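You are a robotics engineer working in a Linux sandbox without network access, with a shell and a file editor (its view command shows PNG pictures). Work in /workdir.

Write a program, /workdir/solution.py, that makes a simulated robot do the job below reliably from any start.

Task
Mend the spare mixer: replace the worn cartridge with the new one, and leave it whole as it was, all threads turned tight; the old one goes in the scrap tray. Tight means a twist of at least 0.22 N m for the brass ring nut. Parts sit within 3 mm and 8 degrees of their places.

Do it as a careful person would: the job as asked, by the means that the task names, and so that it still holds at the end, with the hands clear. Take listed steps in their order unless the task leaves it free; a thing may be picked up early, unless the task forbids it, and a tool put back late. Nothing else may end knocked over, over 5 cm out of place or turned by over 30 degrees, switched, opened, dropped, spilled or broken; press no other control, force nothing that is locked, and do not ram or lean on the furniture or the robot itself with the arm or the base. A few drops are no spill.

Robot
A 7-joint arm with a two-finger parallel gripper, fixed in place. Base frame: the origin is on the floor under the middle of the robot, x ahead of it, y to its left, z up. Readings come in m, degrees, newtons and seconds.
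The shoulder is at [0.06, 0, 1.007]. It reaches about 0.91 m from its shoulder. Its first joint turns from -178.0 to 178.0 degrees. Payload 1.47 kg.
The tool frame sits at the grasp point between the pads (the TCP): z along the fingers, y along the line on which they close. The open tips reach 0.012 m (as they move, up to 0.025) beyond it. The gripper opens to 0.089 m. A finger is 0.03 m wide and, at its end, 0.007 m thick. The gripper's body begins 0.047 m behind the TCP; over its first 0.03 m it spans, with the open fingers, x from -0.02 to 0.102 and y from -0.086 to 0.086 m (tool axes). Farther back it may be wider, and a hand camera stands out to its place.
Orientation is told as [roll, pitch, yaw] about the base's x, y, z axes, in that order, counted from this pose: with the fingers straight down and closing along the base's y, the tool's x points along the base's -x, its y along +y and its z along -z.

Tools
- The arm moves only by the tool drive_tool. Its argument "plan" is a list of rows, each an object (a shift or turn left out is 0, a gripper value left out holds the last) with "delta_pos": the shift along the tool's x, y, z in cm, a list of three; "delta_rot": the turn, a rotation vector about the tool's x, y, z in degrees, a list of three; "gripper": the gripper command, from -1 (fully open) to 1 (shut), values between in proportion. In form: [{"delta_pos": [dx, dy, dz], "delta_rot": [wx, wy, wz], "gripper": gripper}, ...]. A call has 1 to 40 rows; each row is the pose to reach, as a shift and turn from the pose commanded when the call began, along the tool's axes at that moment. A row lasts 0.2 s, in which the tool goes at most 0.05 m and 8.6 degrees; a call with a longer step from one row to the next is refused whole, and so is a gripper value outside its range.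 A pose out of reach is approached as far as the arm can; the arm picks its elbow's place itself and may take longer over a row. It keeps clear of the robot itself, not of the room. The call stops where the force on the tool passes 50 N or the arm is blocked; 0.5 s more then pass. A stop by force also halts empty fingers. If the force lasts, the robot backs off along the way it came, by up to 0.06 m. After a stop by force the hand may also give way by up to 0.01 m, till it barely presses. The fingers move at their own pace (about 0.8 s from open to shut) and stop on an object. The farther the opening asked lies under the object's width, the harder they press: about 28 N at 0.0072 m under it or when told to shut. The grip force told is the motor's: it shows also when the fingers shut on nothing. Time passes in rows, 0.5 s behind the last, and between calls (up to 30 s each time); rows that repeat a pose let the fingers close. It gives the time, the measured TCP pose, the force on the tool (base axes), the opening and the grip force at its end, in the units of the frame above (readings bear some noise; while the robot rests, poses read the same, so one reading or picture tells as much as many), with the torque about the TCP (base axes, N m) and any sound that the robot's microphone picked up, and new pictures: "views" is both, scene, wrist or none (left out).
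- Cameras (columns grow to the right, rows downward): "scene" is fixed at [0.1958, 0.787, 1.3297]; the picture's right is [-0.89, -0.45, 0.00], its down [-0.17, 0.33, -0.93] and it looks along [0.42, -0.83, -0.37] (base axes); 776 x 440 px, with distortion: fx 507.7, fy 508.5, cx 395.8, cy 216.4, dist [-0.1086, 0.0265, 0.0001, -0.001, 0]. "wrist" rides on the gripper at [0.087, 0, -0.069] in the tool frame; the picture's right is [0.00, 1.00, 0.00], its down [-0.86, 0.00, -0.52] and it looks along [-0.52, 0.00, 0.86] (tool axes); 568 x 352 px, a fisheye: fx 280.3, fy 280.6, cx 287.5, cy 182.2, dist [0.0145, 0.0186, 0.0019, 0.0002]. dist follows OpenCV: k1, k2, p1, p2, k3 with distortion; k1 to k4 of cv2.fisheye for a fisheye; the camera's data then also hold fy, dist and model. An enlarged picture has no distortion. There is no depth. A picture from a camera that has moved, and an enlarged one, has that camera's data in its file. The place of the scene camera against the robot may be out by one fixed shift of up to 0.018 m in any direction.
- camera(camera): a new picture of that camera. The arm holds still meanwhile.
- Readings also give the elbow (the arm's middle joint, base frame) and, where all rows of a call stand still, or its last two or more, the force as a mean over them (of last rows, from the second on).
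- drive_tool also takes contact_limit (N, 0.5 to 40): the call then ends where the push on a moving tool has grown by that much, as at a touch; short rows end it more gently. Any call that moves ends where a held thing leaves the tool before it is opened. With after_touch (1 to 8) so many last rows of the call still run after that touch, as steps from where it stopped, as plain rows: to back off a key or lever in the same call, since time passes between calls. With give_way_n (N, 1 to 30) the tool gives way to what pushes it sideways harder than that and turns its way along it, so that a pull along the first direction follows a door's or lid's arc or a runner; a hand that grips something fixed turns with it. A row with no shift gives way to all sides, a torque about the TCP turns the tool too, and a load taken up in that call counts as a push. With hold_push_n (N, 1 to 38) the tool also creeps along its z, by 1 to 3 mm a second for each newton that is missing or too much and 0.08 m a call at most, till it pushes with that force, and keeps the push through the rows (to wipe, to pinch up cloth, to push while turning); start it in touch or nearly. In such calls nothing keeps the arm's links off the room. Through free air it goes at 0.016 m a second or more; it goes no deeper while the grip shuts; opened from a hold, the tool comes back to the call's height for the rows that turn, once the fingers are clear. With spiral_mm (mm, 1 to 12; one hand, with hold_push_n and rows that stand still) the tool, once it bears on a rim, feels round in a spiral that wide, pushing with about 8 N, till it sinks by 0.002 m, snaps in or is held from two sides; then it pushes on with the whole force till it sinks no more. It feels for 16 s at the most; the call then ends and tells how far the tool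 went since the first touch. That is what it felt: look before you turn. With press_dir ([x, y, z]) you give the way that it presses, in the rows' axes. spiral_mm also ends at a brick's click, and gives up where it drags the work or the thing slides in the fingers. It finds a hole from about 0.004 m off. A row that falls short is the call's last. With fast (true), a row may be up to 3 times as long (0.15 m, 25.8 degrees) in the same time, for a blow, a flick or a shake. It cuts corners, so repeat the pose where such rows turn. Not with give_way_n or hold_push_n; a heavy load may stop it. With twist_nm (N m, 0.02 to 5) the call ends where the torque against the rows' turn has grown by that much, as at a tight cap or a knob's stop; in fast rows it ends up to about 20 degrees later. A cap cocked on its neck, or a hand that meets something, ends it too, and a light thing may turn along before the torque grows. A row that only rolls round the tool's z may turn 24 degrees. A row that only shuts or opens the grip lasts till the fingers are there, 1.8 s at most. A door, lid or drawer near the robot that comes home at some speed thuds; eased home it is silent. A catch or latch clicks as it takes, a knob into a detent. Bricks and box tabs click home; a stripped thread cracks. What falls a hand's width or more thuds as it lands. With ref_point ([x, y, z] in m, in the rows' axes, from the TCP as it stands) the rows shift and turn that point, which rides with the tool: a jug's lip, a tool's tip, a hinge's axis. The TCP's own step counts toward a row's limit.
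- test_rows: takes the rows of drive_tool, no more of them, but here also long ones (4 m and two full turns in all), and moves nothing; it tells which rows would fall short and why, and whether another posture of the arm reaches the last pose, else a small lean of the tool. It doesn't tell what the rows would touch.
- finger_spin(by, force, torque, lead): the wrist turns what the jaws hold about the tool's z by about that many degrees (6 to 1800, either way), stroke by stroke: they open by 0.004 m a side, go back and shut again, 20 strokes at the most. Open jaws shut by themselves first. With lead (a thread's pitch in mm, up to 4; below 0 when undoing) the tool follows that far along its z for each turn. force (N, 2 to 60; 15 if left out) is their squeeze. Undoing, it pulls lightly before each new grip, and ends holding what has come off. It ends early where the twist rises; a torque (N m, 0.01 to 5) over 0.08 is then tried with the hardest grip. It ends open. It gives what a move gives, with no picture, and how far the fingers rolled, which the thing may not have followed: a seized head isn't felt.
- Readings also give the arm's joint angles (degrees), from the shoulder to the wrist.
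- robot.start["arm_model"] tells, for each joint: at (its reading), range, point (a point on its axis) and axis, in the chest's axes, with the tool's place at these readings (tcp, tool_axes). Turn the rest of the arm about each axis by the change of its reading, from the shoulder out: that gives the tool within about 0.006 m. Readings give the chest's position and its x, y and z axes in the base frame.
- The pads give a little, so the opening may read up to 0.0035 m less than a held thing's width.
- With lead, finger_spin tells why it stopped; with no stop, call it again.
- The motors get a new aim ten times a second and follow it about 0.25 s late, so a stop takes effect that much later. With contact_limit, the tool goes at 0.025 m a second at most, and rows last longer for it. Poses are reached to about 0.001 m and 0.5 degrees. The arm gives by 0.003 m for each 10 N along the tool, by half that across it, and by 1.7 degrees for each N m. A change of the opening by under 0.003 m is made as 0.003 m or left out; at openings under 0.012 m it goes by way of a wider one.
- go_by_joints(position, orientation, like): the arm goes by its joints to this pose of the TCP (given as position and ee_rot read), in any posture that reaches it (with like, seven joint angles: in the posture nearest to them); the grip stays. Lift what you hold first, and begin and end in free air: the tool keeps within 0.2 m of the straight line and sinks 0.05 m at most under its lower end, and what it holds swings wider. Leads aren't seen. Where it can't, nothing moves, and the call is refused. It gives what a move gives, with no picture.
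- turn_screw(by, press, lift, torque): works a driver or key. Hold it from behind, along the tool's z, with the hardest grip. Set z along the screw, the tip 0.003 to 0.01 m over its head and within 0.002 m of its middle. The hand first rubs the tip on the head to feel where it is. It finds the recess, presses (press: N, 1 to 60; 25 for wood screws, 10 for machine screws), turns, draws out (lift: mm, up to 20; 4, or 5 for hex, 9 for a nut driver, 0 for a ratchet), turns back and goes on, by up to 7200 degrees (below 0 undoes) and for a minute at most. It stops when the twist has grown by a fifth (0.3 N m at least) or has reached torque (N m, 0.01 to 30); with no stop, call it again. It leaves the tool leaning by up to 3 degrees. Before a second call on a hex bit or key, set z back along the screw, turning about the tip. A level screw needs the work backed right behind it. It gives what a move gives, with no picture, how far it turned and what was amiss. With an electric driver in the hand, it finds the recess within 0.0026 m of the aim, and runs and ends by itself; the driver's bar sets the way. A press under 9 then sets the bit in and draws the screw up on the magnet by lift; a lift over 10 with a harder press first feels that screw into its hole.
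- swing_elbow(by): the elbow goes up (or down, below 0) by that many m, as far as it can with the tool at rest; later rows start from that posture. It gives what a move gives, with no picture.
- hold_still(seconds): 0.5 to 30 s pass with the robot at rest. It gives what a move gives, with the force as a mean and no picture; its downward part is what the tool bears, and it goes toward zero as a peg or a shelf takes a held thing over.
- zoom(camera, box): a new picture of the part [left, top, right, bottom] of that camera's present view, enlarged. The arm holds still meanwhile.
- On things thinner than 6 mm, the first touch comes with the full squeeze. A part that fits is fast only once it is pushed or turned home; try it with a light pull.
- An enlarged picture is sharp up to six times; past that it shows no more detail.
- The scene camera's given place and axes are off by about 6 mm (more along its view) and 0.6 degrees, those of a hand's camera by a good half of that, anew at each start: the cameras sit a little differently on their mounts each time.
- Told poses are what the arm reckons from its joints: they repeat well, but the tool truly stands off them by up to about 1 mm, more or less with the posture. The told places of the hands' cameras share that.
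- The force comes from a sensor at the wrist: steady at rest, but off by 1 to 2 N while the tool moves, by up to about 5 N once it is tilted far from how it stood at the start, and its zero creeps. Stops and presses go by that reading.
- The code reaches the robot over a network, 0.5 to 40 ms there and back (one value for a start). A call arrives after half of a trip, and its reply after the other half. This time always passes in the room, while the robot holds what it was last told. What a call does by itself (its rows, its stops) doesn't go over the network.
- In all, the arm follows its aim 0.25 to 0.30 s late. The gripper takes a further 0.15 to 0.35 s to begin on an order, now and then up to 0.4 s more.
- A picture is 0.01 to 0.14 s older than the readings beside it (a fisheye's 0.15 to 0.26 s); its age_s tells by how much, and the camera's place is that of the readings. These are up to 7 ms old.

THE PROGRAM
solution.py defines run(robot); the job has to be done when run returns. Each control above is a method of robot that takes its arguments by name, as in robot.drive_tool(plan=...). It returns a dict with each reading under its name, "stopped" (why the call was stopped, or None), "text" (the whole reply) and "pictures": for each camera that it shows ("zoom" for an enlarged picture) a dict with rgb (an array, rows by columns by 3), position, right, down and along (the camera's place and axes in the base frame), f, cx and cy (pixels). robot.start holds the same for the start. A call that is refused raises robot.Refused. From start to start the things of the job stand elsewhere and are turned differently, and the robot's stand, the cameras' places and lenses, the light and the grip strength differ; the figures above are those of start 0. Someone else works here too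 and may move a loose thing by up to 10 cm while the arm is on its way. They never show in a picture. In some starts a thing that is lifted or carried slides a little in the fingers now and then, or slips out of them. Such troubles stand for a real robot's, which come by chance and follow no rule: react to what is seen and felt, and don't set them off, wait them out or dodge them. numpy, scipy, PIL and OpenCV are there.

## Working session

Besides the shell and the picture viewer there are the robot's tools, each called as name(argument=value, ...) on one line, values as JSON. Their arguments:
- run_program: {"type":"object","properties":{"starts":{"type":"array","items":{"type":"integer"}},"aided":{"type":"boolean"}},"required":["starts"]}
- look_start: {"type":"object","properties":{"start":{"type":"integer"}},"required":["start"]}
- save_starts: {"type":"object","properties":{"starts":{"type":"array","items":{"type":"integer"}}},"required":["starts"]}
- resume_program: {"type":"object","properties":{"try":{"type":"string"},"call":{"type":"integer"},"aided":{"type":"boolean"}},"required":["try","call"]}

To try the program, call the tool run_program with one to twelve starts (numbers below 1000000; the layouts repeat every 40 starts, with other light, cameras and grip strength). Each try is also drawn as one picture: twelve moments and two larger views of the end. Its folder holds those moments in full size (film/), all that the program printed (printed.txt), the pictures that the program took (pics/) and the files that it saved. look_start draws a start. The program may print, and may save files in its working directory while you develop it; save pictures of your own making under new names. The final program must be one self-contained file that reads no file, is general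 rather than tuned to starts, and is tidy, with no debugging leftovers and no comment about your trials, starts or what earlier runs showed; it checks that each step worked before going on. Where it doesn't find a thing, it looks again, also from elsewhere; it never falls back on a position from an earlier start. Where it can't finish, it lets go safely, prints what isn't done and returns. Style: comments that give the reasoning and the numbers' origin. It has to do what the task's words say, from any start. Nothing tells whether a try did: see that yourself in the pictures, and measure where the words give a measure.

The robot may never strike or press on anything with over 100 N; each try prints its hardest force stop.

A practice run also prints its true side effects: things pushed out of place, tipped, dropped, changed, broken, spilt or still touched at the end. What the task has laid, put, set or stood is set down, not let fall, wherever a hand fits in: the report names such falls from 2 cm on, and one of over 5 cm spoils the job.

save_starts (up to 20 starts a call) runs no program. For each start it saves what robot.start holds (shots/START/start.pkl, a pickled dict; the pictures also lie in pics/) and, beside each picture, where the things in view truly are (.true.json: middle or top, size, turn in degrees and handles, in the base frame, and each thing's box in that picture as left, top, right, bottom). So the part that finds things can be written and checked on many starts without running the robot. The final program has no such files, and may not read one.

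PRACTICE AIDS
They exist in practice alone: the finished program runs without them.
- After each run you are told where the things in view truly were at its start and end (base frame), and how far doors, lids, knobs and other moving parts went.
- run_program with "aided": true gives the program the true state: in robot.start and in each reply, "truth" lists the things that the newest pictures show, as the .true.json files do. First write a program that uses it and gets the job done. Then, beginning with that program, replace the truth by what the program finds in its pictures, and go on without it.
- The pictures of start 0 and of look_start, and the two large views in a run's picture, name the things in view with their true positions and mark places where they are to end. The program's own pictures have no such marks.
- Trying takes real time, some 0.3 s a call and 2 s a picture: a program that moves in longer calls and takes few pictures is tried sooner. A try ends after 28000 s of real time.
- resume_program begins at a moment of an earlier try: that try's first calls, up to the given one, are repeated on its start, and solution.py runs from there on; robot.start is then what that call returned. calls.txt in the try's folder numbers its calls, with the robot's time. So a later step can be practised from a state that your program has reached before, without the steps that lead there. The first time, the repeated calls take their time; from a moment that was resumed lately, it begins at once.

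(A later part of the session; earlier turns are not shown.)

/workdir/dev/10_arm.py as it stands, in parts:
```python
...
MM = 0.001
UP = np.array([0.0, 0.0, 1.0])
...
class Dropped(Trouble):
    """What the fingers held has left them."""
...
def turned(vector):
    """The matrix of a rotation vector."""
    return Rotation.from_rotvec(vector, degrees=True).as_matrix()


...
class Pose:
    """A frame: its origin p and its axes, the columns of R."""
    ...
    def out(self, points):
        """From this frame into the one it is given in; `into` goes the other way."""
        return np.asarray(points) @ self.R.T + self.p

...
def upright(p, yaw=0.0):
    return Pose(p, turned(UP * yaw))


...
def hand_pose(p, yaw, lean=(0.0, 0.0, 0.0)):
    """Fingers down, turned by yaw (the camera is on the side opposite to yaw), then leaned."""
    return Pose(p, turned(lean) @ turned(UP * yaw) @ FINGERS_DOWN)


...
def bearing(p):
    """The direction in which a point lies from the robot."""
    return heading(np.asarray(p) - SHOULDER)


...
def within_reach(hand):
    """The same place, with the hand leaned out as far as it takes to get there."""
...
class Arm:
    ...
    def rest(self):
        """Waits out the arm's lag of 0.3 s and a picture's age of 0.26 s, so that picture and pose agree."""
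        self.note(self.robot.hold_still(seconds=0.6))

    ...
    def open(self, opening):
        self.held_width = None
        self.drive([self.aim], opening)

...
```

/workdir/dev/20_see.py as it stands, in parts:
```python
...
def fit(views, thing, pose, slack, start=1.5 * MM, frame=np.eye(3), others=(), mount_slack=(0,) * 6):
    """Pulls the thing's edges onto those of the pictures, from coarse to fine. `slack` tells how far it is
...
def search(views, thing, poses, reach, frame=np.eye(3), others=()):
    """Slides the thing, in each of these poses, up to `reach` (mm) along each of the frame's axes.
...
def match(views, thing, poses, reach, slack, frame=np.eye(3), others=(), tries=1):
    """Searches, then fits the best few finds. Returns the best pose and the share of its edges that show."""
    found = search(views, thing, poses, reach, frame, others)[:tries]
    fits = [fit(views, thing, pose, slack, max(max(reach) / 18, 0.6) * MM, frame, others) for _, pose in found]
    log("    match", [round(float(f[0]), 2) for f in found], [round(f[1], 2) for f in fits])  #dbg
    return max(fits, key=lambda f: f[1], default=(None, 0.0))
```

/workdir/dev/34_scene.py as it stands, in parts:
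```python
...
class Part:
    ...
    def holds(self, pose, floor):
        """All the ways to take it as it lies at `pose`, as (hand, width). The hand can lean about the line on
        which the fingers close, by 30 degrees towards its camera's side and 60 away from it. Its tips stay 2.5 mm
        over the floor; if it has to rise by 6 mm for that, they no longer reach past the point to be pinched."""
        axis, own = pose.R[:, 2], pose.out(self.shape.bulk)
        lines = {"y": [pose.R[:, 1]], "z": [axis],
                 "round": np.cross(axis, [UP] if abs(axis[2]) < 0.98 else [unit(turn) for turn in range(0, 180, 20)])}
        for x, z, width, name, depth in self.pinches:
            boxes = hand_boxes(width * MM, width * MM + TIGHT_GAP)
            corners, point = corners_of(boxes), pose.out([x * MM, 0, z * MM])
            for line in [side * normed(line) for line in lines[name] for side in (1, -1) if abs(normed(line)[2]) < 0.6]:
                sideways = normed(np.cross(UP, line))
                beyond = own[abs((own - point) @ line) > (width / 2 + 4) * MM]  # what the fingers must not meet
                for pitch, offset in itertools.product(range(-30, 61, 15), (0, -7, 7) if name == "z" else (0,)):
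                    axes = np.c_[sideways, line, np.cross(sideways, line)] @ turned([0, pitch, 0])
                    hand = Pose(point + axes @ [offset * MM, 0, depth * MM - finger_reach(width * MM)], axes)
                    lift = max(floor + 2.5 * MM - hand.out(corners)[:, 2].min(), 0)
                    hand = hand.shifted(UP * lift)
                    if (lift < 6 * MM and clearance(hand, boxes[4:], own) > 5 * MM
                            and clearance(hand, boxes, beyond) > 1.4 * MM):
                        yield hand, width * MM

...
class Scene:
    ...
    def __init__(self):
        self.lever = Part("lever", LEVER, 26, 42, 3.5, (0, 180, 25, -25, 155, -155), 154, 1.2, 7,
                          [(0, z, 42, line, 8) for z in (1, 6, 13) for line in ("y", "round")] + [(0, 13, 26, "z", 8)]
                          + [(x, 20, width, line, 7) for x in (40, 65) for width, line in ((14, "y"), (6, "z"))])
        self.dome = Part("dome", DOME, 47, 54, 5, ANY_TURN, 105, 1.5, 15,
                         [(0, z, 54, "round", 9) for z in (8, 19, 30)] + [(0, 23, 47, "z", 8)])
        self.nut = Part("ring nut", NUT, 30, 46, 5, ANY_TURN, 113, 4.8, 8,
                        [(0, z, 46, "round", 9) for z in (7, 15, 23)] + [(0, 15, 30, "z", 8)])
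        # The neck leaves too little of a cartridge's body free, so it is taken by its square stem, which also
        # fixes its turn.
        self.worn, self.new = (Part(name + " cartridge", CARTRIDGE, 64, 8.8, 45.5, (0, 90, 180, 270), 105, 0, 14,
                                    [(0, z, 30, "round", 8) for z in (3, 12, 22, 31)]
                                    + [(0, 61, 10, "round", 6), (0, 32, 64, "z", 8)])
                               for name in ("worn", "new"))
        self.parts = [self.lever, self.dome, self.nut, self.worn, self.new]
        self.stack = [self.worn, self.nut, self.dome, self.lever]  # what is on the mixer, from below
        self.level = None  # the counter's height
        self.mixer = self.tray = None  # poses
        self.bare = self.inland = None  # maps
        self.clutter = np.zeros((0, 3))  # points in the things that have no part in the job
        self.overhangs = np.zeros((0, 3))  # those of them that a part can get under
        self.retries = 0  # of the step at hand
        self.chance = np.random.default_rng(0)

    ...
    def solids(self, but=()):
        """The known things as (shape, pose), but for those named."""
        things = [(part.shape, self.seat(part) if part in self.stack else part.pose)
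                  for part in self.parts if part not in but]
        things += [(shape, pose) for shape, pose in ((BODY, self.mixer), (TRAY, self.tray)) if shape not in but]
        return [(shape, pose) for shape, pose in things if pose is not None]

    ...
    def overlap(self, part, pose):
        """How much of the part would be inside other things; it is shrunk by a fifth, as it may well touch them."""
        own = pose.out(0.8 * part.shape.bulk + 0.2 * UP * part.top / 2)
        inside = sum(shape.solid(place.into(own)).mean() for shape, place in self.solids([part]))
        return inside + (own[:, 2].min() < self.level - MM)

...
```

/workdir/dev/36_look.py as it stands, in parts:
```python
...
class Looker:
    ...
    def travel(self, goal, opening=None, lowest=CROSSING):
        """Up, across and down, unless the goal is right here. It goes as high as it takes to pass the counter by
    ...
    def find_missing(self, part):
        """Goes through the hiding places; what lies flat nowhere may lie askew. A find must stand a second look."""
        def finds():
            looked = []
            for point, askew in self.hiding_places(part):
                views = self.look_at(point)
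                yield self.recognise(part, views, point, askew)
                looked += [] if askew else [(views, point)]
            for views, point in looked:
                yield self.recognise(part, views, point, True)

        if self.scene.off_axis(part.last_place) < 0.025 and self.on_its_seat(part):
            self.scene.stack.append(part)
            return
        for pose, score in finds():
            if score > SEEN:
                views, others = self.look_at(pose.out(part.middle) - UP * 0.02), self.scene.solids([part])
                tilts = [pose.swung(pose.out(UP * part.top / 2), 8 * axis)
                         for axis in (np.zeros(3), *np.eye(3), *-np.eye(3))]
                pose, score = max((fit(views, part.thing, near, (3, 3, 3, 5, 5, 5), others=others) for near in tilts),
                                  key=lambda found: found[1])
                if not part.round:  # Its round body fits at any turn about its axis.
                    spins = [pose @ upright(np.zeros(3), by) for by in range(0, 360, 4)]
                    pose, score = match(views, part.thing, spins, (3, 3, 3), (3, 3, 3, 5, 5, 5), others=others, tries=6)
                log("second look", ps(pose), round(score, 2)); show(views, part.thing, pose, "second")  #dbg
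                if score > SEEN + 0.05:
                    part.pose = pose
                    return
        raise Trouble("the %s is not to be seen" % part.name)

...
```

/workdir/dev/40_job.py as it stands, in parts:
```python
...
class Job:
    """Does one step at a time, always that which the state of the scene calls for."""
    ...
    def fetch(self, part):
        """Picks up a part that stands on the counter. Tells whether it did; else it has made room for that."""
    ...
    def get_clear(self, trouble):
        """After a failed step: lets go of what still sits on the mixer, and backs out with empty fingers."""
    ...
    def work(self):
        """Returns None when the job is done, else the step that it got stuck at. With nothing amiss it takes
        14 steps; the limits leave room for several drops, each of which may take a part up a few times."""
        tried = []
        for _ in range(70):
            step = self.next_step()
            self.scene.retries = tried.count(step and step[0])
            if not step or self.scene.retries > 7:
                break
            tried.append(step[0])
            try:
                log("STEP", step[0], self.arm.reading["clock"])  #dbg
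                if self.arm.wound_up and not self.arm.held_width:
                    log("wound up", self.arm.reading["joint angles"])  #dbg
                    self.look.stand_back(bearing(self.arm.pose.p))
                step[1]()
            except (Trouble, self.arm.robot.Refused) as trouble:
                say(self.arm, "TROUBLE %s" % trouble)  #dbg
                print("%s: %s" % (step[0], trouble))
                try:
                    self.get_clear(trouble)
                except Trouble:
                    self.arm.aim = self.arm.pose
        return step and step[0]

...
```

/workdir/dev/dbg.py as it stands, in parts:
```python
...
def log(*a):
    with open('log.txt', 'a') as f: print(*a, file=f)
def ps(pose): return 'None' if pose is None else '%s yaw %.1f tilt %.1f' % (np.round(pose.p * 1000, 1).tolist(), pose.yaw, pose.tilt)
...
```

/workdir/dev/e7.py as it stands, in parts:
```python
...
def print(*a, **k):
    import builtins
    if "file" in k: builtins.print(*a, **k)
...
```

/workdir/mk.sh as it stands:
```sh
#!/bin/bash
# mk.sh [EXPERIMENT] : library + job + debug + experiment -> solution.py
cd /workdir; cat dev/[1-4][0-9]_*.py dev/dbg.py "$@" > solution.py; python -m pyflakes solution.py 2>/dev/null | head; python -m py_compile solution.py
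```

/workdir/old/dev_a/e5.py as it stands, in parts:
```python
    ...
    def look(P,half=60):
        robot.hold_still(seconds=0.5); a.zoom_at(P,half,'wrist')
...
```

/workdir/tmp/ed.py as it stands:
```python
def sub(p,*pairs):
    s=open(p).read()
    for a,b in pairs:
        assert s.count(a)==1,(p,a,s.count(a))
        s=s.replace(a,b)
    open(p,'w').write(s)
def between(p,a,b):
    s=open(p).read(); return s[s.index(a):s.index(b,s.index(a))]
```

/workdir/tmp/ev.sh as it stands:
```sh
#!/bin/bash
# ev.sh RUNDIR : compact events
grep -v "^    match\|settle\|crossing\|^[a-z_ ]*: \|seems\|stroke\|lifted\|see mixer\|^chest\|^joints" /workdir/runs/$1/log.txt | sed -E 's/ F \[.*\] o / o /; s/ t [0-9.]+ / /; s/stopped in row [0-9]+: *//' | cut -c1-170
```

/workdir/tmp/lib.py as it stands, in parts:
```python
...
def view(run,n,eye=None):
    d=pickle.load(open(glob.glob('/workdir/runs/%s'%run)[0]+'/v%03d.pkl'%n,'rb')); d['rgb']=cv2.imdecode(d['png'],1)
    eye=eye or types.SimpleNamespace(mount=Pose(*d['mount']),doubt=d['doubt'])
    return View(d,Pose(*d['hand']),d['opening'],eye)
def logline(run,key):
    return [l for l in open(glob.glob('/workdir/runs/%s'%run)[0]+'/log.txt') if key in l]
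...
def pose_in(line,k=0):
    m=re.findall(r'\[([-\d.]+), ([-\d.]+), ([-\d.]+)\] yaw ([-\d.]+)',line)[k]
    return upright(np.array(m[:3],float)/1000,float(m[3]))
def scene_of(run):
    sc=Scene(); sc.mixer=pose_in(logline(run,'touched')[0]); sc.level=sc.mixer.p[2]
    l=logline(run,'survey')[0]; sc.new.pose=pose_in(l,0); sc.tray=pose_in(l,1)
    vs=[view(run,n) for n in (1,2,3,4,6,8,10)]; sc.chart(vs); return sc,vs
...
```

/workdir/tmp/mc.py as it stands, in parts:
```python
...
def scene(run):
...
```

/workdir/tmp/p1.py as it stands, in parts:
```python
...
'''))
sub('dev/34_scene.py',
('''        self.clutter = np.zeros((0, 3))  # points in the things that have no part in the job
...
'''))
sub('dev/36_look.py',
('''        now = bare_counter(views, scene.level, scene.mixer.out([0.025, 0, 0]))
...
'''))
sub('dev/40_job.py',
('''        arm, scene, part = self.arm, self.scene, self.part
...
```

```bash
cd /workdir; cat > tmp/p2.py <<'E'
from ed import *
sub('dev/34_scene.py',
('''                for pitch, offset in itertools.product(range(-30, 61, 15), (0, -7, 7) if name == "z" else (0,)):
''','''                offsets = (0, -7, 7) if name == "z" or x else (0,)  # A corner of the pads gets lower than their middle.
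                for pitch, offset in itertools.product(range(-30, 61, 15), offsets):
'''),
('''                          + [(x, 20, width, line, 7) for x in (40, 65) for width, line in ((14, "y"), (6, "z"))])
''','''                          + [(x, 20, 14, "y", 4) for x in (40, 60, 78)] + [(x, 20, 6, "z", 7) for x in (40, 65)])
'''))
E
python tmp/p2.py; ./mk.sh; python tmp/d158.py; cat > tmp/d158b.py <<'E'
from lib import *
r='056_start158'
sc,vs=scene_of(r)
sc.mixer=pose_in(logline(r,'see mixer')[-1]); sc.stack=[sc.new,sc.nut,sc.dome]; sc.new.pose=None
part=sc.lever; others=sc.solids([part])
for (n,(x,y,yaw)) in [(43,(603.9,-122.8,-128)),(56,(616.2,-125.6,-138.6)),(72,(628.7,-119.7,-115.8)),(80,(636,-119,-117))]:
    views=[view(r,n-1),view(r,n)]
    pose=upright([x/1000,y/1000,0.891],yaw)@Pose(np.zeros(3),turned([180,0,0]))
    spins=[pose@upright(np.zeros(3),by) for by in range(0,360,4)]
    for o in (others,()):
        p,s=match(views,part.thing,spins,(3,3,3),(3,3,3,5,5,5),others=o,tries=6)
        print(n,len(o),ps(p),round(s,2),round(fit(views,part.thing,p,(3,3,3,5,5,5),others=others)[1],2),round(sc.overlap(part,p),2))
E
python tmp/d158b.py; sed -n '/^def visible_edges/,$p' dev/20_see.py
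```

```text
603.9 -122.8 -128 {(42, 'blocked'): 266, (42, 'strain'): 24, (42, 'reach'): 15, (14, 'ok', 180, True): 12, (14, 'blocked'): 44, (14, 'no way for part'): 1}
616.2 -125.6 -138.6 {(42, 'blocked'): 249, (42, 'reach'): 33, (42, 'strain'): 24, (14, 'ok', 180, True): 8, (14, 'blocked'): 44, (14, 'no way for part'): 5}
613.4 -122.8 -92 {(42, 'blocked'): 265, (42, 'reach'): 16, (42, 'strain'): 22, (14, 'no way for part'): 6, (14, 'blocked'): 48, (14, 'ok', 180, True): 3}
619.7 -124.8 -68.8 {(42, 'blocked'): 248, (42, 'reach'): 30, (42, 'strain'): 30, (14, 'no way for part'): 4, (14, 'blocked'): 48, (14, 'reach'): 5}
635 -119 -117 {(42, 'blocked'): 259, (42, 'reach'): 31, (42, 'strain'): 19, (14, 'blocked'): 52, (14, 'no way for part'): 3, (14, 'ok', 180, True): 2}
Still running in the background as job /tmp/bash_jobs.1000/326c7b33e1ff (pid 11656).
```

```bash
cat /tmp/bash_jobs.1000/326c7b33e1ff/stdout | tail -n +6 | head -30; cat /tmp/bash_jobs.1000/326c7b33e1ff/stderr; ps aux --sort=-%cpu | head -5; free -m
```

```text
    match [0.78, 0.74, 0.72, 0.71, 0.71, 0.69] [0.66, 0.67, 0.68, 0.66, 0.67, 0.66]
43 5 [603.9, -122.8, 891.2] yaw 99.0 tilt 179.4 0.68 0.68 0.22
    match [0.65, 0.51, 0.5, 0.49, 0.49, 0.49] [0.58, 0.47, 0.47, 0.46, 0.44, 0.46]
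43 0 [604.0, -122.9, 891.2] yaw -128.4 tilt 179.8 0.58 0.64 0.0
    match [0.83, 0.71, 0.71, 0.71, 0.71, 0.7] [0.78, 0.69, 0.7, 0.7, 0.68, 0.69]
56 5 [616.2, -125.6, 890.6] yaw -138.6 tilt 179.4 0.78 0.78 0.0
    match [0.82, 0.66, 0.62, 0.59, 0.59, 0.58] [0.75, 0.6, 0.56, 0.55, 0.56, 0.54]
56 0 [616.2, -125.6, 890.6] yaw -138.6 tilt 179.4 0.75 0.78 0.0
    match [0.81, 0.75, 0.75, 0.75, 0.75, 0.74] [0.75, 0.67, 0.67, 0.67, 0.67, 0.67]
72 5 [628.7, -119.7, 891.3] yaw -115.8 tilt 179.1 0.75 0.75 0.0
    match [0.66, 0.52, 0.51, 0.49, 0.49, 0.47] [0.65, 0.5, 0.54, 0.54, 0.45, 0.45]
72 0 [628.7, -119.7, 891.3] yaw -115.8 tilt 179.1 0.65 0.75 0.0
    match [0.8, 0.71, 0.71, 0.71, 0.71, 0.71] [0.72, 0.62, 0.62, 0.62, 0.61, 0.62]
80 5 [636.2, -118.8, 890.8] yaw -117.5 tilt 179.3 0.72 0.69 0.0
    match [0.61, 0.5, 0.49, 0.47, 0.44, 0.42] [0.59, 0.5, 0.44, 0.45, 0.41, 0.41]
80 0 [636.3, -118.8, 890.7] yaw -117.5 tilt 179.1 0.59 0.69 0.0
def visible_edges(view, thing, pose, others=(), most=5000):
    """The edges of a thing, a list of (shape, height), that the view shows; in the thing's frame."""
    eye = pose.into(view.camera.p)
    parts = [shape.edges(eye - UP * height) for shape, height in thing]
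    points = np.concatenate([p + UP * height for (p, _), (_, height) in zip(parts, thing)])
    tangents = np.concatenate([t for _, t in parts])
    world = pose.out(points)
    keep = view.shows(world)
    keep[keep] = np.arange(keep.sum()) % math.ceil((keep.sum() + 1) / most) == 0
    solids = [(shape, pose @ Pose(UP * height)) for shape, height in thing] + list(others)
    keep[keep] = ~hidden(world[keep], view.camera.p, solids)
    return points[keep], tangents[keep]


USER       PID %CPU %MEM    VSZ   RSS TTY      STAT START   TIME COMMAND
root         1  0.5  0.3  66620 14228 ?        S<Ll 01:26   2:49 /process_api --firecracker-init --addr 0.0.0.0:2024 --max-ws-buffer-size 32768 --block-local-connections --log-vsock-port 5002 --control-vsock-port 5001 --listen-vsock-port 2024 --tcp-readiness-only --auth-required
root      4735  0.3  0.0      0     0 ?        I    04:02   1:34 [kdamond.0]
root     10982  0.0  0.0      0     0 ?        I    10:13   0:01 [kworker/0:0-events]
               total        used        free      shared  buff/cache   available
Mem:            3984         418        3471          13         366        3566
Swap:              0           0           0
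```

```bash
cd /workdir; cat > tmp/p3.py <<'E'
from ed import *
sub('dev/36_look.py',
('''                if not part.round:  # Its round body fits at any turn about its axis.
                    spins = [pose @ upright(np.zeros(3), by) for by in range(0, 360, 4)]
                    pose, score = match(views, part.thing, spins, (3, 3, 3), (3, 3, 3, 5, 5, 5), others=others, tries=6)
''','''                if not part.round:  # Its round body fits at any turn, and best at one that would hide the rest.
                    spins = [pose @ upright(np.zeros(3), by) for by in range(0, 360, 4)]
                    pose = match(views, part.thing, spins, (3, 3, 3), (3, 3, 3, 5, 5, 5), tries=6)[0] or pose
                    pose, score = fit(views, part.thing, pose, (3, 3, 3, 5, 5, 5), others=others)
'''))
sub('dev/40_job.py',
('for _ in range(70):','for _ in range(100):'),
('self.scene.retries > 7','self.scene.retries > 11'))
E
python tmp/p3.py; ./mk.sh; sed -n '/^def match/,/^def /p' dev/20_see.py; cat dev/e7.py
```

```text
def match(views, thing, poses, reach, slack, frame=np.eye(3), others=(), tries=1):
    """Searches, then fits the best few finds. Returns the best pose and the share of its edges that show."""
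    found = search(views, thing, poses, reach, frame, others)[:tries]
    fits = [fit(views, thing, pose, slack, max(max(reach) / 18, 0.6) * MM, frame, others) for _, pose in found]
    log("    match", [round(float(f[0]), 2) for f in found], [round(f[1], 2) for f in fits])  #dbg
    return max(fits, key=lambda f: f[1], default=(None, 0.0))


# practice only: takes the mixer apart, then drops parts on purpose and has them stood up again
class Ready(Exception): pass
WHO, COUNT, NEAR, LEAN = ("lever",), 8, False, 20
def print(*a, **k):
    import builtins
    if "file" in k: builtins.print(*a, **k)
def run(robot):
    job = Job(robot); scene, arm = job.scene, job.arm
    rng = np.random.default_rng(int(robot.start["pictures"]["wrist"]["rgb"].sum()))
    def ready(self, part): raise Ready
    Job.put_on = ready
    def settle():
        try: return job.work()
        except Ready: return None
    stuck = settle()
    for k in range(COUNT):
        if stuck: break
        part = getattr(scene, rng.choice(WHO))
        try:
            if job.fetch(part):
                way = (scene.mixer.p - arm.pose.p) * [1, 1, 0]
                s = rng.uniform(-0.3, 1 - 0.04 / np.linalg.norm(way))
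                z = 0.22 if s > 0 else rng.uniform(0.1, 0.22)
                goal = at_height(arm.pose.p + way * max(s, 0), scene.level + z)
                if NEAR: goal = scene.mixer.out([rng.uniform(-0.07, 0.15), rng.choice([-1, 1]) * rng.uniform(0.03, 0.08), 0.2])
                job.look.travel(within_reach(hand_pose(goal, bearing(goal) + 180 + rng.uniform(-110, 110), [*rng.normal(0, LEAN, 2), 0])))
                arm.open(arm.held_width + 0.007)
                log("FAKE DROP", part.name, np.round((arm.pose.p - UP * scene.level) / MM))
                raise Dropped("dropped")
        except Trouble as t:
            log("TROUBLE", t); job.get_clear(t)
        t0 = arm.reading["clock"]
        stuck = settle()
        log("GYM", k, part.name, "stuck at %s" % stuck if stuck else "ok", round(arm.reading["clock"] - t0))
        if scene.stack: break
```

run_program(starts=[158])

```text
start 158: the program ran to its end; ended at 577 s after 352 calls; force stops 0; side effects: none; picture: runs/057_start158/film.png
truly, at the start (base frame, m): spare mixer middle [0.62, -0.038, 0.928], turned -89.0 degrees; new cartridge middle [0.529, 0.141, 0.897], turned 175.0 degrees; chrome dome middle [0.618, 0.016, 0.994], turned -89.0 degrees; mixer lever middle [0.619, -0.018, 1.032], turned -89.0 degrees; mixer scrap top [0.628, 0.176, 0.869], turned 162.0 degrees
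truly, at the end (base frame, m): spare mixer middle [0.619, -0.038, 0.928], turned -89.0 degrees; chrome dome middle [0.618, 0.016, 0.994], turned -89.0 degrees; mixer lever middle [0.619, -0.018, 1.032], turned -88.0 degrees; worn cartridge middle [0.626, 0.176, 0.901], turned -100.0 degrees; mixer scrap top [0.628, 0.176, 0.869], turned 162.0 degrees; scrap tray middle [0.628, 0.176, 0.876], turned 162.0 degrees; milk pan lid middle [0.82, 0.277, 0.957], turned -90.0 degrees
truly, parts that move: kettle switch turns from 0 (shut) to 14 (open) degrees: 0 at the start, 0 to 0 on the way, 0 at the end; kettle lid turns from 0 (shut) to 82 (open) degrees: -0 at the start, -0 to -0 on the way, -0 at the end; kitchen scale tare button slides from 0 (shut) to 2 (open) mm: -0 at the start, -0 to -0 on the way, -0 at the end
Done.
```

```bash
cd /workdir; cat > dev/e12.py <<'E'


# practice only: takes the lever off, drops it near the spout and has it stood up again
COUNT = 5
def print(*a, **k):
    import builtins
    if "file" in k: builtins.print(*a, **k)
def run(robot):
    job = Job(robot); scene, arm = job.scene, job.arm
    rng = np.random.default_rng(int(robot.start["pictures"]["wrist"]["rgb"].sum()))
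    plain = Job.next_step
    def next_step(self):
        step = plain(self)
        return None if step[0] == "taking off the dome" else step
    Job.next_step = next_step
    stuck = job.work()
    part = scene.lever
    for k in range(COUNT):
        if stuck: break
        try:
            if job.fetch(part):
                goal = scene.mixer.out([rng.uniform(0.125, 0.175), rng.uniform(-0.03, 0.03), 0.22])
                job.look.travel(within_reach(hand_pose(goal, bearing(goal) + 180 + rng.uniform(-110, 110), [*rng.normal(0, 5, 2), 0])))
                arm.open(arm.held_width + 0.007)
                log("FAKE DROP", part.name, np.round((arm.pose.p - UP * scene.level) / MM))
                raise Dropped("dropped")
        except Trouble as t:
            log("TROUBLE", t); job.get_clear(t)
        t0 = arm.reading["clock"]
        stuck = job.work()
        log("GYM", k, part.name, "stuck at %s" % stuck if stuck else "ok", round(arm.reading["clock"] - t0))
        if scene.lever in scene.stack: break
E
./mk.sh dev/e12.py
```

```text
(no output)
```

run_program(starts=[158,154,160,166])

```text
start 158: the program ran to its end; ended at 3231 s after 1201 calls; force stops 0; side effects: mixer lever on the floor; mixer lever was dropped, not set down; picture: runs/058_start158/film.png
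truly, at the start (base frame, m): spare mixer middle [0.62, -0.038, 0.928], turned -89.0 degrees; new cartridge middle [0.529, 0.141, 0.897], turned 175.0 degrees; chrome dome middle [0.618, 0.016, 0.994], turned -89.0 degrees; mixer lever middle [0.619, -0.018, 1.032], turned -89.0 degrees; mixer scrap top [0.628, 0.176, 0.869], turned 162.0 degrees
truly, at the end (base frame, m): spare mixer middle [0.62, -0.038, 0.928], turned -89.0 degrees; new cartridge middle [0.529, 0.141, 0.897], turned 175.0 degrees; chrome dome middle [0.618, 0.016, 0.994], turned -89.0 degrees; worn cartridge middle [0.617, 0.016, 1.002], turned -89.0 degrees; mixer scrap top [0.628, 0.176, 0.869], turned 162.0 degrees; scrap tray middle [0.628, 0.176, 0.876], turned 162.0 degrees; milk pan lid middle [0.82, 0.277, 0.957], turned -90.0 degrees; milk pan middle [0.82, 0.21, 0.904], turned -90.0 degrees; kettle switch middle [0.928, 0.133, 0.903], turned to 0.0 degrees (shut 0.0, open 14.0); water bottle cap middle [0.83, -0.14, 1.075], turned -90.0 degrees; water bottle middle [0.83, -0.14, 0.971], turned -90.0 degrees; kettle middle [1.025, 0.157, 0.979], turned -90.0 degrees; kettle base middle [1.025, 0.188, 0.876], turned -90.0 degrees
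truly, parts that move: kettle switch turns from 0 (shut) to 14 (open) degrees: 0 at the start, 0 to 0 on the way, 0 at the end; kettle lid turns from 0 (shut) to 82 (open) degrees: -0 at the start, -0 to -0 on the way, -0 at the end; kitchen scale tare button slides from 0 (shut) to 2 (open) mm: -0 at the start, -0 to -0 on the way, -0 at the end

start 154: the program ran to its end; ended at 3372 s after 1312 calls; force stops 0; side effects: mixer lever on the floor; mixer lever was dropped, not set down; picture: runs/058_start154/film.png
truly, at the start (base frame, m): spare mixer middle [0.612, -0.164, 0.928], turned -103.0 degrees; new cartridge middle [0.514, 0.111, 0.897], turned -77.0 degrees; chrome dome middle [0.624, -0.111, 0.994], turned -103.0 degrees; mixer lever middle [0.617, -0.144, 1.032], turned -103.0 degrees; mixer scrap top [0.661, 0.066, 0.869], turned 61.0 degrees; scrap tray middle [0.661, 0.066, 0.876], turned 61.0 degrees
truly, at the end (base frame, m): spare mixer middle [0.612, -0.164, 0.928], turned -103.0 degrees; new cartridge middle [0.514, 0.111, 0.897], turned -77.0 degrees; chrome dome middle [0.624, -0.111, 0.994], turned -103.0 degrees; worn cartridge middle [0.623, -0.111, 1.002], turned -103.0 degrees; mixer scrap top [0.661, 0.066, 0.869], turned 61.0 degrees; scrap tray middle [0.661, 0.066, 0.876], turned 61.0 degrees; milk pan lid middle [0.82, 0.176, 0.957], turned -90.0 degrees; milk pan middle [0.82, 0.11, 0.904], turned -90.0 degrees; kettle switch middle [0.928, 0.032, 0.903], turned to 0.0 degrees (shut 0.0, open 14.0); water bottle cap middle [0.83, -0.24, 1.075], turned -90.0 degrees; water bottle middle [0.83, -0.24, 0.971], turned -90.0 degrees; kettle lid middle [1.026, 0.084, 1.08], turned to -0.0 degrees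 (shut 0.0, open 82.0); kettle middle [1.025, 0.056, 0.979], turned -90.0 degrees; kettle base middle [1.025, 0.088, 0.876], turned -90.0 degrees
truly, parts that move: kettle switch turns from 0 (shut) to 14 (open) degrees: 0 at the start, 0 to 0 on the way, 0 at the end; kettle lid turns from 0 (shut) to 82 (open) degrees: -0 at the start, -0 to -0 on the way, -0 at the end; kitchen scale tare button slides from 0 (shut) to 2 (open) mm: -0 at the start, -0 to -0 on the way, -0 at the end

start 160: the program ran to its end; ended at 2566 s after 990 calls; force stops 0; side effects: mixer lever on the floor; picture: runs/058_start160/film.png
truly, at the start (base frame, m): spare mixer middle [0.628, 0.064, 0.928], turned -145.0 degrees; new cartridge middle [0.543, 0.258, 0.897], turned 66.0 degrees; chrome dome middle [0.672, 0.095, 0.994], turned -145.0 degrees; mixer lever middle [0.644, 0.076, 1.032], turned -145.0 degrees; mixer scrap top [0.639, 0.318, 0.869], turned -32.0 degrees; scrap tray middle [0.639, 0.318, 0.876], turned -32.0 degrees
truly, at the end (base frame, m): spare mixer middle [0.628, 0.064, 0.928], turned -145.0 degrees; new cartridge middle [0.543, 0.258, 0.897], turned 66.0 degrees; chrome dome middle [0.672, 0.095, 0.994], turned -145.0 degrees; mixer lever middle [-0.061, 0.683, 0.013], turned 111.0 degrees; worn cartridge middle [0.671, 0.097, 1.002], turned -145.0 degrees; mixer scrap top [0.639, 0.318, 0.869], turned -32.0 degrees; scrap tray middle [0.639, 0.318, 0.876], turned -32.0 degrees; milk pan lid middle [0.87, 0.326, 0.957], turned -90.0 degrees; milk pan middle [0.87, 0.26, 0.904], turned -90.0 degrees; kettle switch middle [0.978, 0.182, 0.903], turned to 0.0 degrees (shut 0.0, open 14.0); kettle lid middle [1.076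, 0.234, 1.08], turned to -0.0 degrees (shut 0.0, open 82.0)
truly, parts that move: kettle switch turns from 0 (shut) to 14 (open) degrees: 0 at the start, 0 to 0 on the way, 0 at the end; kettle lid turns from 0 (shut) to 82 (open) degrees: -0 at the start, -0 to -0 on the way, -0 at the end; kitchen scale tare button slides from 0 (shut) to 2 (open) mm: -0 at the start, -0 to -0 on the way, -0 at the end; dishwasher power button slides from 0 (shut) to 2 (open) mm: -0 at the start, -0 to -0 on the way, -0 at the end; dishwasher program dial turns from 0 (shut) to 240 (open) degrees: 0 at the start, 0 to 0 on the way, 0 at the end

start 166: the program ran to its end; ended at 3148 s after 1216 calls; force stops 0; side effects: none; picture: runs/058_start166/film.png
truly, at the start (base frame, m): spare mixer middle [0.533, -0.094, 0.928], turned -110.0 degrees; new cartridge middle [0.425, 0.118, 0.897], turned 162.0 degrees; chrome dome middle [0.551, -0.043, 0.994], turned -110.0 degrees; mixer lever middle [0.54, -0.074, 1.032], turned -110.0 degrees; mixer scrap top [0.48, 0.245, 0.869], turned 38.0 degrees; water bottle cap middle [0.73, -0.14, 1.075], turned -90.0 degrees; water bottle middle [0.73, -0.14, 0.971], turned -90.0 degrees
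truly, at the end (base frame, m): spare mixer middle [0.533, -0.094, 0.928], turned -110.0 degrees; new cartridge middle [0.425, 0.118, 0.897], turned 162.0 degrees; brass ring nut middle [0.551, -0.043, 0.993], turned -110.0 degrees; chrome dome middle [0.551, -0.043, 0.994], turned -110.0 degrees; mixer lever middle [0.501, -0.166, 0.99], turned 90.0 degrees; worn cartridge middle [0.55, -0.042, 1.002], turned -110.0 degrees; mixer scrap top [0.48, 0.245, 0.869], turned 38.0 degrees; water bottle cap middle [0.73, -0.14, 1.075], turned -90.0 degrees; water bottle middle [0.73, -0.14, 0.971], turned -90.0 degrees; measuring jug middle [0.78, -0.31, 0.937], turned -90.0 degrees; kettle switch middle [0.828, 0.132, 0.903], turned to 0.0 degrees (shut 0.0, open 14.0); scrap tray middle [0.48, 0.245, 0.876], turned 38.0 degrees; dishwasher power button middle [0.377, -0.331, 0.741], slid to -0.0 (shut 0.0, open 0.002); fork middle [0.715, -0.448, 0.876], turned -6.0 degrees; milk pan middle [0.72, 0.21, 0.904], turned -90.0 degrees; milk pan lid middle [0.72, 0.276, 0.957], turned -90.0 degrees
truly, parts that move: kettle switch turns from 0 (shut) to 14 (open) degrees: 0 at the start, 0 to 0 on the way, 0 at the end; kitchen scale tare button slides from 0 (shut) to 2 (open) mm: -0 at the start, -0 to -0 on the way, -0 at the end; kettle lid turns from 0 (shut) to 82 (open) degrees: -0 at the start, -0 to -0 on the way, -0 at the end; store cupboard door turns from 0 (shut) to 100 (open) degrees: 0 at the start, 0 to 0 on the way, 0 at the end; dishwasher power button slides from 0 (shut) to 2 (open) mm: -0 at the start, -0 to -0 on the way, -0 at the end; dishwasher program dial turns from 0 (shut) to 240 (open) degrees: 0 at the start, 0 to 0 on the way, 0 at the end
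```

```bash
cd /workdir; for s in 158 154 160 166; do echo == $s; tmp/ev.sh 058_start$s | grep -E 'FAKE|GYM|second|shift|nudge |TROUBLE|set down|grip|aside' | awk '/not to be seen/{n++; if(n>1) next} {print}' | cut -c1-140 | head -60; done
```

```text
== 158
   grip lever [618.4, 15.3, 1046.6] o 0.0418 27.8   J [8, 16, -8, 84, 3, 80, 88]
   TROUBLE it left the fingers [600.4, -229.8, 1086.6] o 0.0094 1.7 thud J [-16, 25, -10, 64, 4, 92, 9]
second look [620.4, -228.6, 884.3] yaw 115.0 tilt 90.1 0.3
second look [584.4, -257.3, 887.1] yaw 111.4 tilt 90.3 0.64
shift lever [44.  7. 20.] 0.413 w 6 hand [589.6, -215.6, 898.9] yaw -68.8 tilt 150.0 in 0.03 to tilt 45 hand tilt 134
   grip lever [589.6, -216.2, 898.9] o 0.0072 27.7   J [-26, 45, -7, 63, 22, 97, 34]
   set down lever, off by 0.3 [587.5, -251.6, 902.1] o 0.0068 28.1 J [-44, 40, 4, 78, 39, 85, -26]
second look [605.5, -285.6, 865.7] yaw 120.9 tilt 0.5 0.72
   grip lever [605.0, -286.1, 892.7] o 0.0418 27.3   J [-17, 32, -14, 85, 8, 63, 26]
FAKE DROP lever [ 607. -138.  220.]
TROUBLE dropped
second look [564.5, 162.1, 885.5] yaw -18.9 tilt 163.5 0.04
second look [578.2, 35.0, 902.1] yaw -92.1 tilt 75.1 0.18
   TROUBLE the lever is not to be seen [565.9, -1.5, 1072.5] o 0.0889 0.0   J [-68, 41, 98, 91, -40, 94, -31]
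second look [577.0, 29.1, 910.9] yaw -37.1 tilt 98.0 0.47
shift lever [-2.  0.  2.] 0.346 w 42 hand [565.2, 28.7, 921.6] yaw 2.0 tilt 135.0 in 0.03 to tilt 25 hand tilt 152
   TROUBLE the fingers shut to 0 mm, not on 42 mm [564.6, 29.0, 922.9] o 0.0 21.5   J [-33, -3, 37, 153, 1, -15, 2]
second look [577.8, 30.6, 906.9] yaw -69.3 tilt 99.7 0.37
second look [577.1, 29.4, 909.4] yaw 75.8 tilt 97.9 0.47
   TROUBLE the fingers cannot get at the lever [566.4, -2.5, 1068.5] o 0.0889 0.1   J [7, 6, -8, 94, 1, 81, 120]
second look [622.6, 1.5, 1033.5] yaw -93.1 tilt 135.0 0.21
second look [599.0, -125.3, 915.9] yaw 90.8 tilt 98.6 0.12
second look [575.4, 39.3, 924.2] yaw -101.5 tilt 88.5 0.26
second look [576.4, 24.6, 911.1] yaw 64.4 tilt 96.9 0.44
shift lever [-2. -0.  2.] 0.35 w 42 hand [564.5, 24.0, 921.8] yaw 2.6 tilt 135.0 in 0.03 to tilt 25 hand tilt 153
   TROUBLE the fingers shut to 0 mm, not on 42 mm [564.5, 24.1, 922.9] o 0.0 21.9   J [-12, -3, 13, 152, -5, -15, 5]
second look [537.8, -31.2, 912.2] yaw 91.5 tilt 99.4 0.22
second look [561.2, 164.7, 891.4] yaw -17.6 tilt 160.7 0.25
second look [535.7, 30.6, 889.8] yaw -83.6 tilt 79.5 0.6
shift lever [-1. -1. -1.] -0.011 w 42 hand [523.4, 30.3, 897.7] yaw 1.6 tilt 120.0 in 0.03 to tilt 180 hand tilt 139
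   TROUBLE the fingers shut to 0 mm, not on 42 mm [523.4, 29.8, 897.2] o 0.0 15.8   J [16, 10, -10, 164, 3, -54, 2]
second look [580.8, 19.7, 909.2] yaw -86.9 tilt 91.2 0.29
   TROUBLE a place is out of reach [626.0, 172.7, 980.4] o 0.0889 0.0   J [20, 24, -4, 84, 2, 73, -121]
second look [581.6, 21.2, 915.5] yaw -86.7 tilt 89.4 0.23
second look [576.4, -8.4, 894.8] yaw -81.7 tilt 101.0 0.31
second look [848.2, 215.9, 887.0] yaw -89.0 tilt 107.2 0.22
   TROUBLE a place is out of reach [625.8, 172.3, 980.4] o 0.0889 0.0   J [13, 24, 5, 83, -2, 73, 121]
GYM 0 lever stuck at finding the lever 2966
== 154
   grip lever [624.3, -110.9, 1047.0] o 0.0417 27.5   J [-13, 20, 3, 78, -1, 82, -86]
   set down lever, off by -0.4 [557.0, 22.2, 892.6] o 0.0417 27.7 J [-4, 10, 6, 117, -2, 53, -57]
   grip lever [557.0, 22.4, 891.8] o 0.0417 28.0   J [-3, 10, 6, 118, -1, 52, -57]
FAKE DROP lever [ 578. -238.  219.]
TROUBLE dropped
second look [518.0, -142.5, 890.9] yaw 102.6 tilt 179.1 0.8
shift lever [ 1. -1. -0.] 0.182 w 42 hand [505.5, -137.9, 897.6] yaw -19.4 tilt 120.0 in 0.03 to tilt 90 hand tilt 149
   grip lever [505.3, -137.9, 897.7] o 0.042 27.7   J [-31, 10, 18, 164, 10, -54, -5]
   set down lever, off by -0.2 [523.4, -362.2, 899.8] o 0.042 27.5 J [-19, 42, -44, 81, 54, 89, 43]
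second look [536.1, -357.5, 888.6] yaw -34.2 tilt 99.7 0.64
shift lever [71. -6. 20.] 0.363 w 6 hand [607.5, -378.5, 895.0] yaw -32.9 tilt 170.3 in 0.03 to tilt 35 hand tilt 125
   grip lever [607.0, -379.3, 895.5] o 0.0067 27.6   J [-7, 51, -43, 65, 24, 73, -11]
   set down lever, off by -0.3 [602.8, -385.0, 904.3] o 0.0073 27.6 J [-43, 54, -18, 60, 67, 93, -35]
second look [547.1, -348.9, 865.6] yaw -16.9 tilt 0.2 0.65
GYM 0 lever ok 208
   grip lever [546.8, -348.8, 892.9] o 0.0417 28.5   J [-7, 34, -36, 90, 21, 63, -57]
FAKE DROP lever [ 610. -257.  220.]
TROUBLE dropped
second look [685.2, -339.0, 891.1] yaw 134.2 tilt 179.4 0.72
shift lever [ 0. -1. -1.] 0.256 w 42 hand [679.3, -343.8, 903.4] yaw -139.7 tilt 150.0 in 0.03 to tilt 90 hand tilt 120
   grip lever [679.4, -343.6, 903.2] o 0.0417 27.1   J [-31, 48, -11, 63, 41, 68, 86]
   set down lever, off by -0.4 [517.2, -343.0, 893.7] o 0.0417 27.3 J [-62, 28, 6, 106, 65, 69, -131]
second look [529.1, -340.0, 886.5] yaw -56.4 tilt 90.1 0.6
shift lever [40. -3. 20.] 0.423 w 6 hand [570.0, -365.4, 896.3] yaw -56.4 tilt 165.0 in 0.03 to tilt 35 hand tilt 125
   grip lever [569.8, -365.0, 896.4] o 0.0067 27.1   J [-36, 52, -4, 50, 8, 93, 17]
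   set down lever, off by -0.3 [578.2, -367.4, 907.3] o 0.0073 27.8 J [-60, 60, 17, 49, 35, 96, -30]
second look [548.8, -358.4, 865.5] yaw -32.6 tilt 0.3 0.7
GYM 1 lever ok 212
   grip lever [548.8, -358.9, 892.3] o 0.0417 27.9   J [-36, 30, -1, 88, 1, 62, -5]
FAKE DROP lever [ 607. -279.  220.]
TROUBLE dropped
second look [728.3, -379.1, 890.6] yaw 15.6 tilt 179.4 0.74
shift lever [ 0. -1. -1.] 0.245 w 42 hand [727.0, -371.5, 902.9] yaw 100.2 tilt 150.0 in 0.03 to tilt 90 hand tilt 120
   grip lever [727.1, -372.0, 903.6] o 0.0417 27.7   J [-15, 56, -16, 52, -15, 57, -116]
   set down lever, off by 0.2 [516.5, -343.8, 894.2] o 0.0417 28.1 J [-58, 28, 2, 105, 65, 71, -129]
second look [528.2, -340.2, 886.6] yaw -56.1 tilt 90.1 0.58
shift lever [40. -3. 20.] 0.422 w 6 hand [569.3, -365.4, 896.3] yaw -56.1 tilt 165.0 in 0.03 to tilt 35 hand tilt 125
   grip lever [569.1, -365.6, 896.2] o 0.0073 28.2   J [-34, 52, -8, 50, 10, 93, 16]
   set down lever, off by 0.0 [579.3, -368.3, 907.3] o 0.0067 28.2 J [-58, 61, 14, 47, 38, 98, -30]
second look [551.6, -359.6, 865.5] yaw -37.1 tilt 0.3 0.67
GYM 2 lever ok 211
   grip lever [551.8, -360.0, 892.5] o 0.0417 27.5   J [-32, 31, -6, 87, 3, 62, -1]
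FAKE DROP lever [ 559. -256.  220.]
TROUBLE dropped
second look [575.4, -118.1, 910.5] yaw 63.4 tilt 100.1 0.59
nudge lever [628.4, 1.1, 859.5] yaw -120.0 tilt 180.0 0.03 [-10. -17.   0.]
second look [617.2, -106.1, 1025.1] yaw -100.9 tilt 159.9 0.38
   TROUBLE the lever is not to be seen [661.6, 64.1, 979.5] o 0.0888 0.2   J [1, 27, 7, 80, -4, 74, -88]
second look [574.6, -126.1, 907.0] yaw -97.6 tilt 100.1 0.41
nudge lever [626.1, 7.7, 902.3] yaw 30.0 tilt 125.0 0.03 [-10. -17.   0.]
second look [570.7, -161.9, 907.6] yaw 76.4 tilt 80.7 0.27
second look [528.4, -152.1, 883.5] yaw 75.7 tilt 85.5 0.29
second look [602.7, -248.5, 918.7] yaw 52.5 tilt 78.6 0.23
second look [639.6, -205.3, 889.5] yaw 83.9 tilt 98.0 0.37
second look [619.0, -179.7, 921.4] yaw -103.9 tilt 86.7 0.09
second look [533.8, -116.3, 902.0] yaw -96.5 tilt 75.9 0.25
GYM 3 lever stuck at finding the lever 2525
== 160
   grip lever [671.4, 95.4, 1046.0] o 0.0415 28.1   J [2, 32, 11, 61, -5, 88, -24]
   set down lever, off by 0.2 [640.7, -103.8, 892.2] o 0.0415 26.9 J [-11, 27, 1, 94, 0, 60, -10]
   grip lever [640.1, -103.9, 892.5] o 0.0415 28.1   J [-11, 27, 1, 94, 0, 59, -10]
FAKE DROP lever [547.  35. 220.]
TROUBLE dropped
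second look [590.3, 64.3, 917.0] yaw -22.4 tilt 97.6 0.4
nudge lever [625.0, -75.8, 922.2] yaw 90.0 tilt 180.0 0.03 [-7. 39.  0.]
second look [538.3, 43.1, 913.4] yaw -160.8 tilt 111.1 0.02
second look [588.6, 62.8, 913.3] yaw -29.3 tilt 94.7 0.31
   TROUBLE the lever is not to be seen [637.6, 319.2, 979.2] o 0.0887 0.0   J [32, 42, -7, 55, 5, 83, 118]
second look [539.8, 37.1, 912.9] yaw 39.6 tilt 109.7 0.05
second look [694.8, 66.9, 915.4] yaw 107.4 tilt 98.7 0.38
second look [627.3, 48.8, 913.5] yaw -146.3 tilt 87.9 0.32
second look [621.6, 52.9, 918.3] yaw 174.0 tilt 82.8 0.05
second look [694.5, 139.6, 905.1] yaw -61.3 tilt 93.1 0.17
second look [609.8, 41.4, 908.9] yaw -145.2 tilt 92.2 0.06
second look [606.0, 79.8, 914.0] yaw -150.6 tilt 108.1 0.14
GYM 0 lever stuck at finding the lever 2463
== 166
   grip lever [551.2, -43.0, 1045.6] o 0.0415 27.5   J [-2, 3, -4, 101, 0, 77, -76]
   set down lever, off by 0.0 [536.6, 127.8, 891.6] o 0.0415 27.5 J [11, 9, 4, 119, 0, 52, 135]
   grip lever [536.9, 128.1, 892.4] o 0.0415 27.4   J [11, 9, 4, 118, -1, 52, 136]
FAKE DROP lever [ 501. -192.  219.]
TROUBLE dropped
   TROUBLE the lever is not to be seen [482.4, 240.9, 979.4] o 0.0887 0.0   J [18, 3, 12, 112, -1, 65, 120]
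second look [537.8, -115.2, 917.2] yaw -105.1 tilt 88.4 0.18
second look [508.0, -42.2, 916.1] yaw 115.4 tilt 111.9 0.27
second look [688.8, 370.8, 879.2] yaw 1.1 tilt 77.3 0.16
second look [650.3, 329.1, 901.3] yaw 2.7 tilt 96.4 0.22
second look [524.5, 5.5, 893.0] yaw -109.3 tilt 100.4 0.46
nudge lever [541.1, 12.1, 929.8] yaw 60.0 tilt 150.0 0.03 [-56.  21.   0.]
second look [557.3, -42.8, 1021.4] yaw -99.0 tilt 162.5 0.31
second look [539.4, -115.9, 917.8] yaw 67.7 tilt 96.0 0.15
second look [804.3, 251.5, 885.2] yaw -112.3 tilt 88.7 0.3
second look [521.3, -53.1, 1021.0] yaw -109.2 tilt 96.2 0.23
second look [552.2, -46.5, 1025.8] yaw -107.1 tilt 165.4 0.32
second look [807.5, 265.9, 882.7] yaw 84.9 tilt 89.9 0.37
second look [515.2, -14.2, 887.1] yaw -145.9 tilt 85.2 0.37
second look [557.7, -73.3, 929.0] yaw -124.6 tilt 142.3 0.15
GYM 0 lever stuck at finding the lever 3036
```

```bash
cd /workdir; cat > tmp/drops.py <<'E'
import glob,re,numpy as np,os,math
n=0;tot=0
for d in sorted(glob.glob('runs/0[3-5]*_start*')):
    f=d+'/log.txt'
    if not os.path.exists(f): continue
    L=open(f).read().split('\n')
    fake=any('FAKE' in l for l in L)
    if fake: continue
    tot+=1
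    mx=None; tg=None; step=''
    for i,l in enumerate(L):
        m=re.search(r'(see mixer|touched [-\d.]+) \[([-\d.]+), ([-\d.]+), ([-\d.]+)\] yaw ([-\d.]+)',l)
        if m: mx=np.array(m.groups()[1:],float)
        m=re.search(r'grip (.*) t ([\d.]+) \[([-\d.]+), ([-\d.]+), ([-\d.]+)\]',l)
        if m: tg=m.groups()
        if l.startswith('STEP'): step=l[5:]
        m=re.search(r'TROUBLE it left the fingers t ([\d.]+) \[([-\d.]+), ([-\d.]+), ([-\d.]+)\]',l)
        if m and mx is not None and tg:
            p=np.array(m.groups()[1:],float)-mx[:3]; a=math.radians(mx[3])
            x,y=p[0]*math.cos(a)+p[1]*math.sin(a),-p[0]*math.sin(a)+p[1]*math.cos(a)
            g=np.array(tg[2:],float); q=np.array(m.groups()[1:],float)
            nx=[k for k in L[i:] if 'second look' in k or 'on seat' in k][:1]
            print(os.path.basename(d),step[:28].ljust(28),'dt %.1f'%(float(m.group(1))-float(tg[1])),'mixer xyz %4.0f %4.0f %4.0f'%(x,y,p[2]),'moved %3.0f up %4.0f'%(np.linalg.norm((q-g)[:2]),(q-g)[2]),(nx or [''])[0][:62]); n+=1
print(n,tot)
E
python tmp/drops.py
```

```text
033_start83                              dt 1.4 mixer xyz -145   24   58 moved   0 up   30 
033_start84                              dt 4.2 mixer xyz    0    0  220 moved   0 up   40 
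033_start86                              dt 1.3 mixer xyz -176  -21   57 moved   0 up   30 
033_start92                              dt 51.7 mixer xyz -167 -194  214 moved 256 up   73 
038_start101 taking off the ring nut 109. dt 53.2 mixer xyz  345   89  154 moved 357 up   12 second look [606.9, -405.3, 894.7] yaw -4.0 tilt 179.9 0.66
039_start101 putting on the ring nut 291. dt 5.8 mixer xyz  320  102  185 moved   1 up  157 second look [619.8, -315.7, 866.2] yaw -3.5 tilt 0.3 0.74
039_start102 taking off the lever 53.5    dt 8.2 mixer xyz  175  -93  219 moved 198 up   39 second look [496.9, -57.0, 868.3] yaw -23.1 tilt 1.6 0.41
039_start102 putting on the dome 527.5    dt 6.0 mixer xyz  209  -90  221 moved   1 up  195 second look [619.0, -203.4, 912.1] yaw -0.4 tilt 179.9 0.72
039_start103 putting on the ring nut 291. dt 5.6 mixer xyz  372  -65  175 moved   1 up  146 second look [537.7, -356.5, 865.6] yaw -0.4 tilt 0.1 0.78
051_start131 putting on the ring nut 287. dt 4.4 mixer xyz  251  168   58 moved   1 up   30 second look [536.9, -335.8, 866.2] yaw 9.0 tilt 0.2 0.73
051_start131 putting on the ring nut 331. dt 4.4 mixer xyz  250  168   58 moved   0 up   30 second look [537.0, -336.9, 865.9] yaw -8.2 tilt 0.1 0.75
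051_start139 putting on the new cartridge dt 7.7 mixer xyz    1   15  217 moved 106 up  147 on seat new cartridge [-0.6, -1.2, 0.6] yaw 0.0 tilt 0.0 0.18
051_start140 putting on the ring nut 290. dt 4.5 mixer xyz -130  -40   58 moved   1 up   30 second look [598.3, 1.3, 866.1] yaw 3.2 tilt 0.1 0.74
053_start5 putting on the ring nut 293. dt 6.0 mixer xyz  344 -130  220 moved   1 up  192 second look [536.6, -355.4, 865.9] yaw 9.7 tilt 0.3 0.76
053_start5 putting on the ring nut 338. dt 4.3 mixer xyz  344 -130   58 moved   1 up   30 second look [536.2, -354.3, 866.0] yaw -0.8 tilt 0.2 0.78
054_start150 putting on the dome 415.6    dt 6.0 mixer xyz  239  -56  191 moved   1 up  165 second look [422.5, -335.3, 911.9] yaw 0.6 tilt 179.8 0.75
054_start150 standing up the dome 572.1   dt 7.1 mixer xyz  240  -68   83 moved  11 up   42 second look [498.1, -390.8, 893.0] yaw 166.9 tilt 89.5 0.6
054_start150 putting on the dome 724.5    dt 6.1 mixer xyz  239  -54  220 moved   0 up  193 second look [515.3, -355.4, 866.5] yaw -1.8 tilt 0.2 0.75
054_start152 taking off the dome 86.2     dt 9.1 mixer xyz  176  102   68 moved 204 up  -65 second look [662.5, -61.8, 865.4] yaw 2.2 tilt 0.2 0.74
056_start158 putting on the lever 473.0   dt 7.3 mixer xyz  165  -15  219 moved 102 up  192 second look [603.9, -122.8, 891.2] yaw 98.9 tilt 179.2 0.68
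20 84
```

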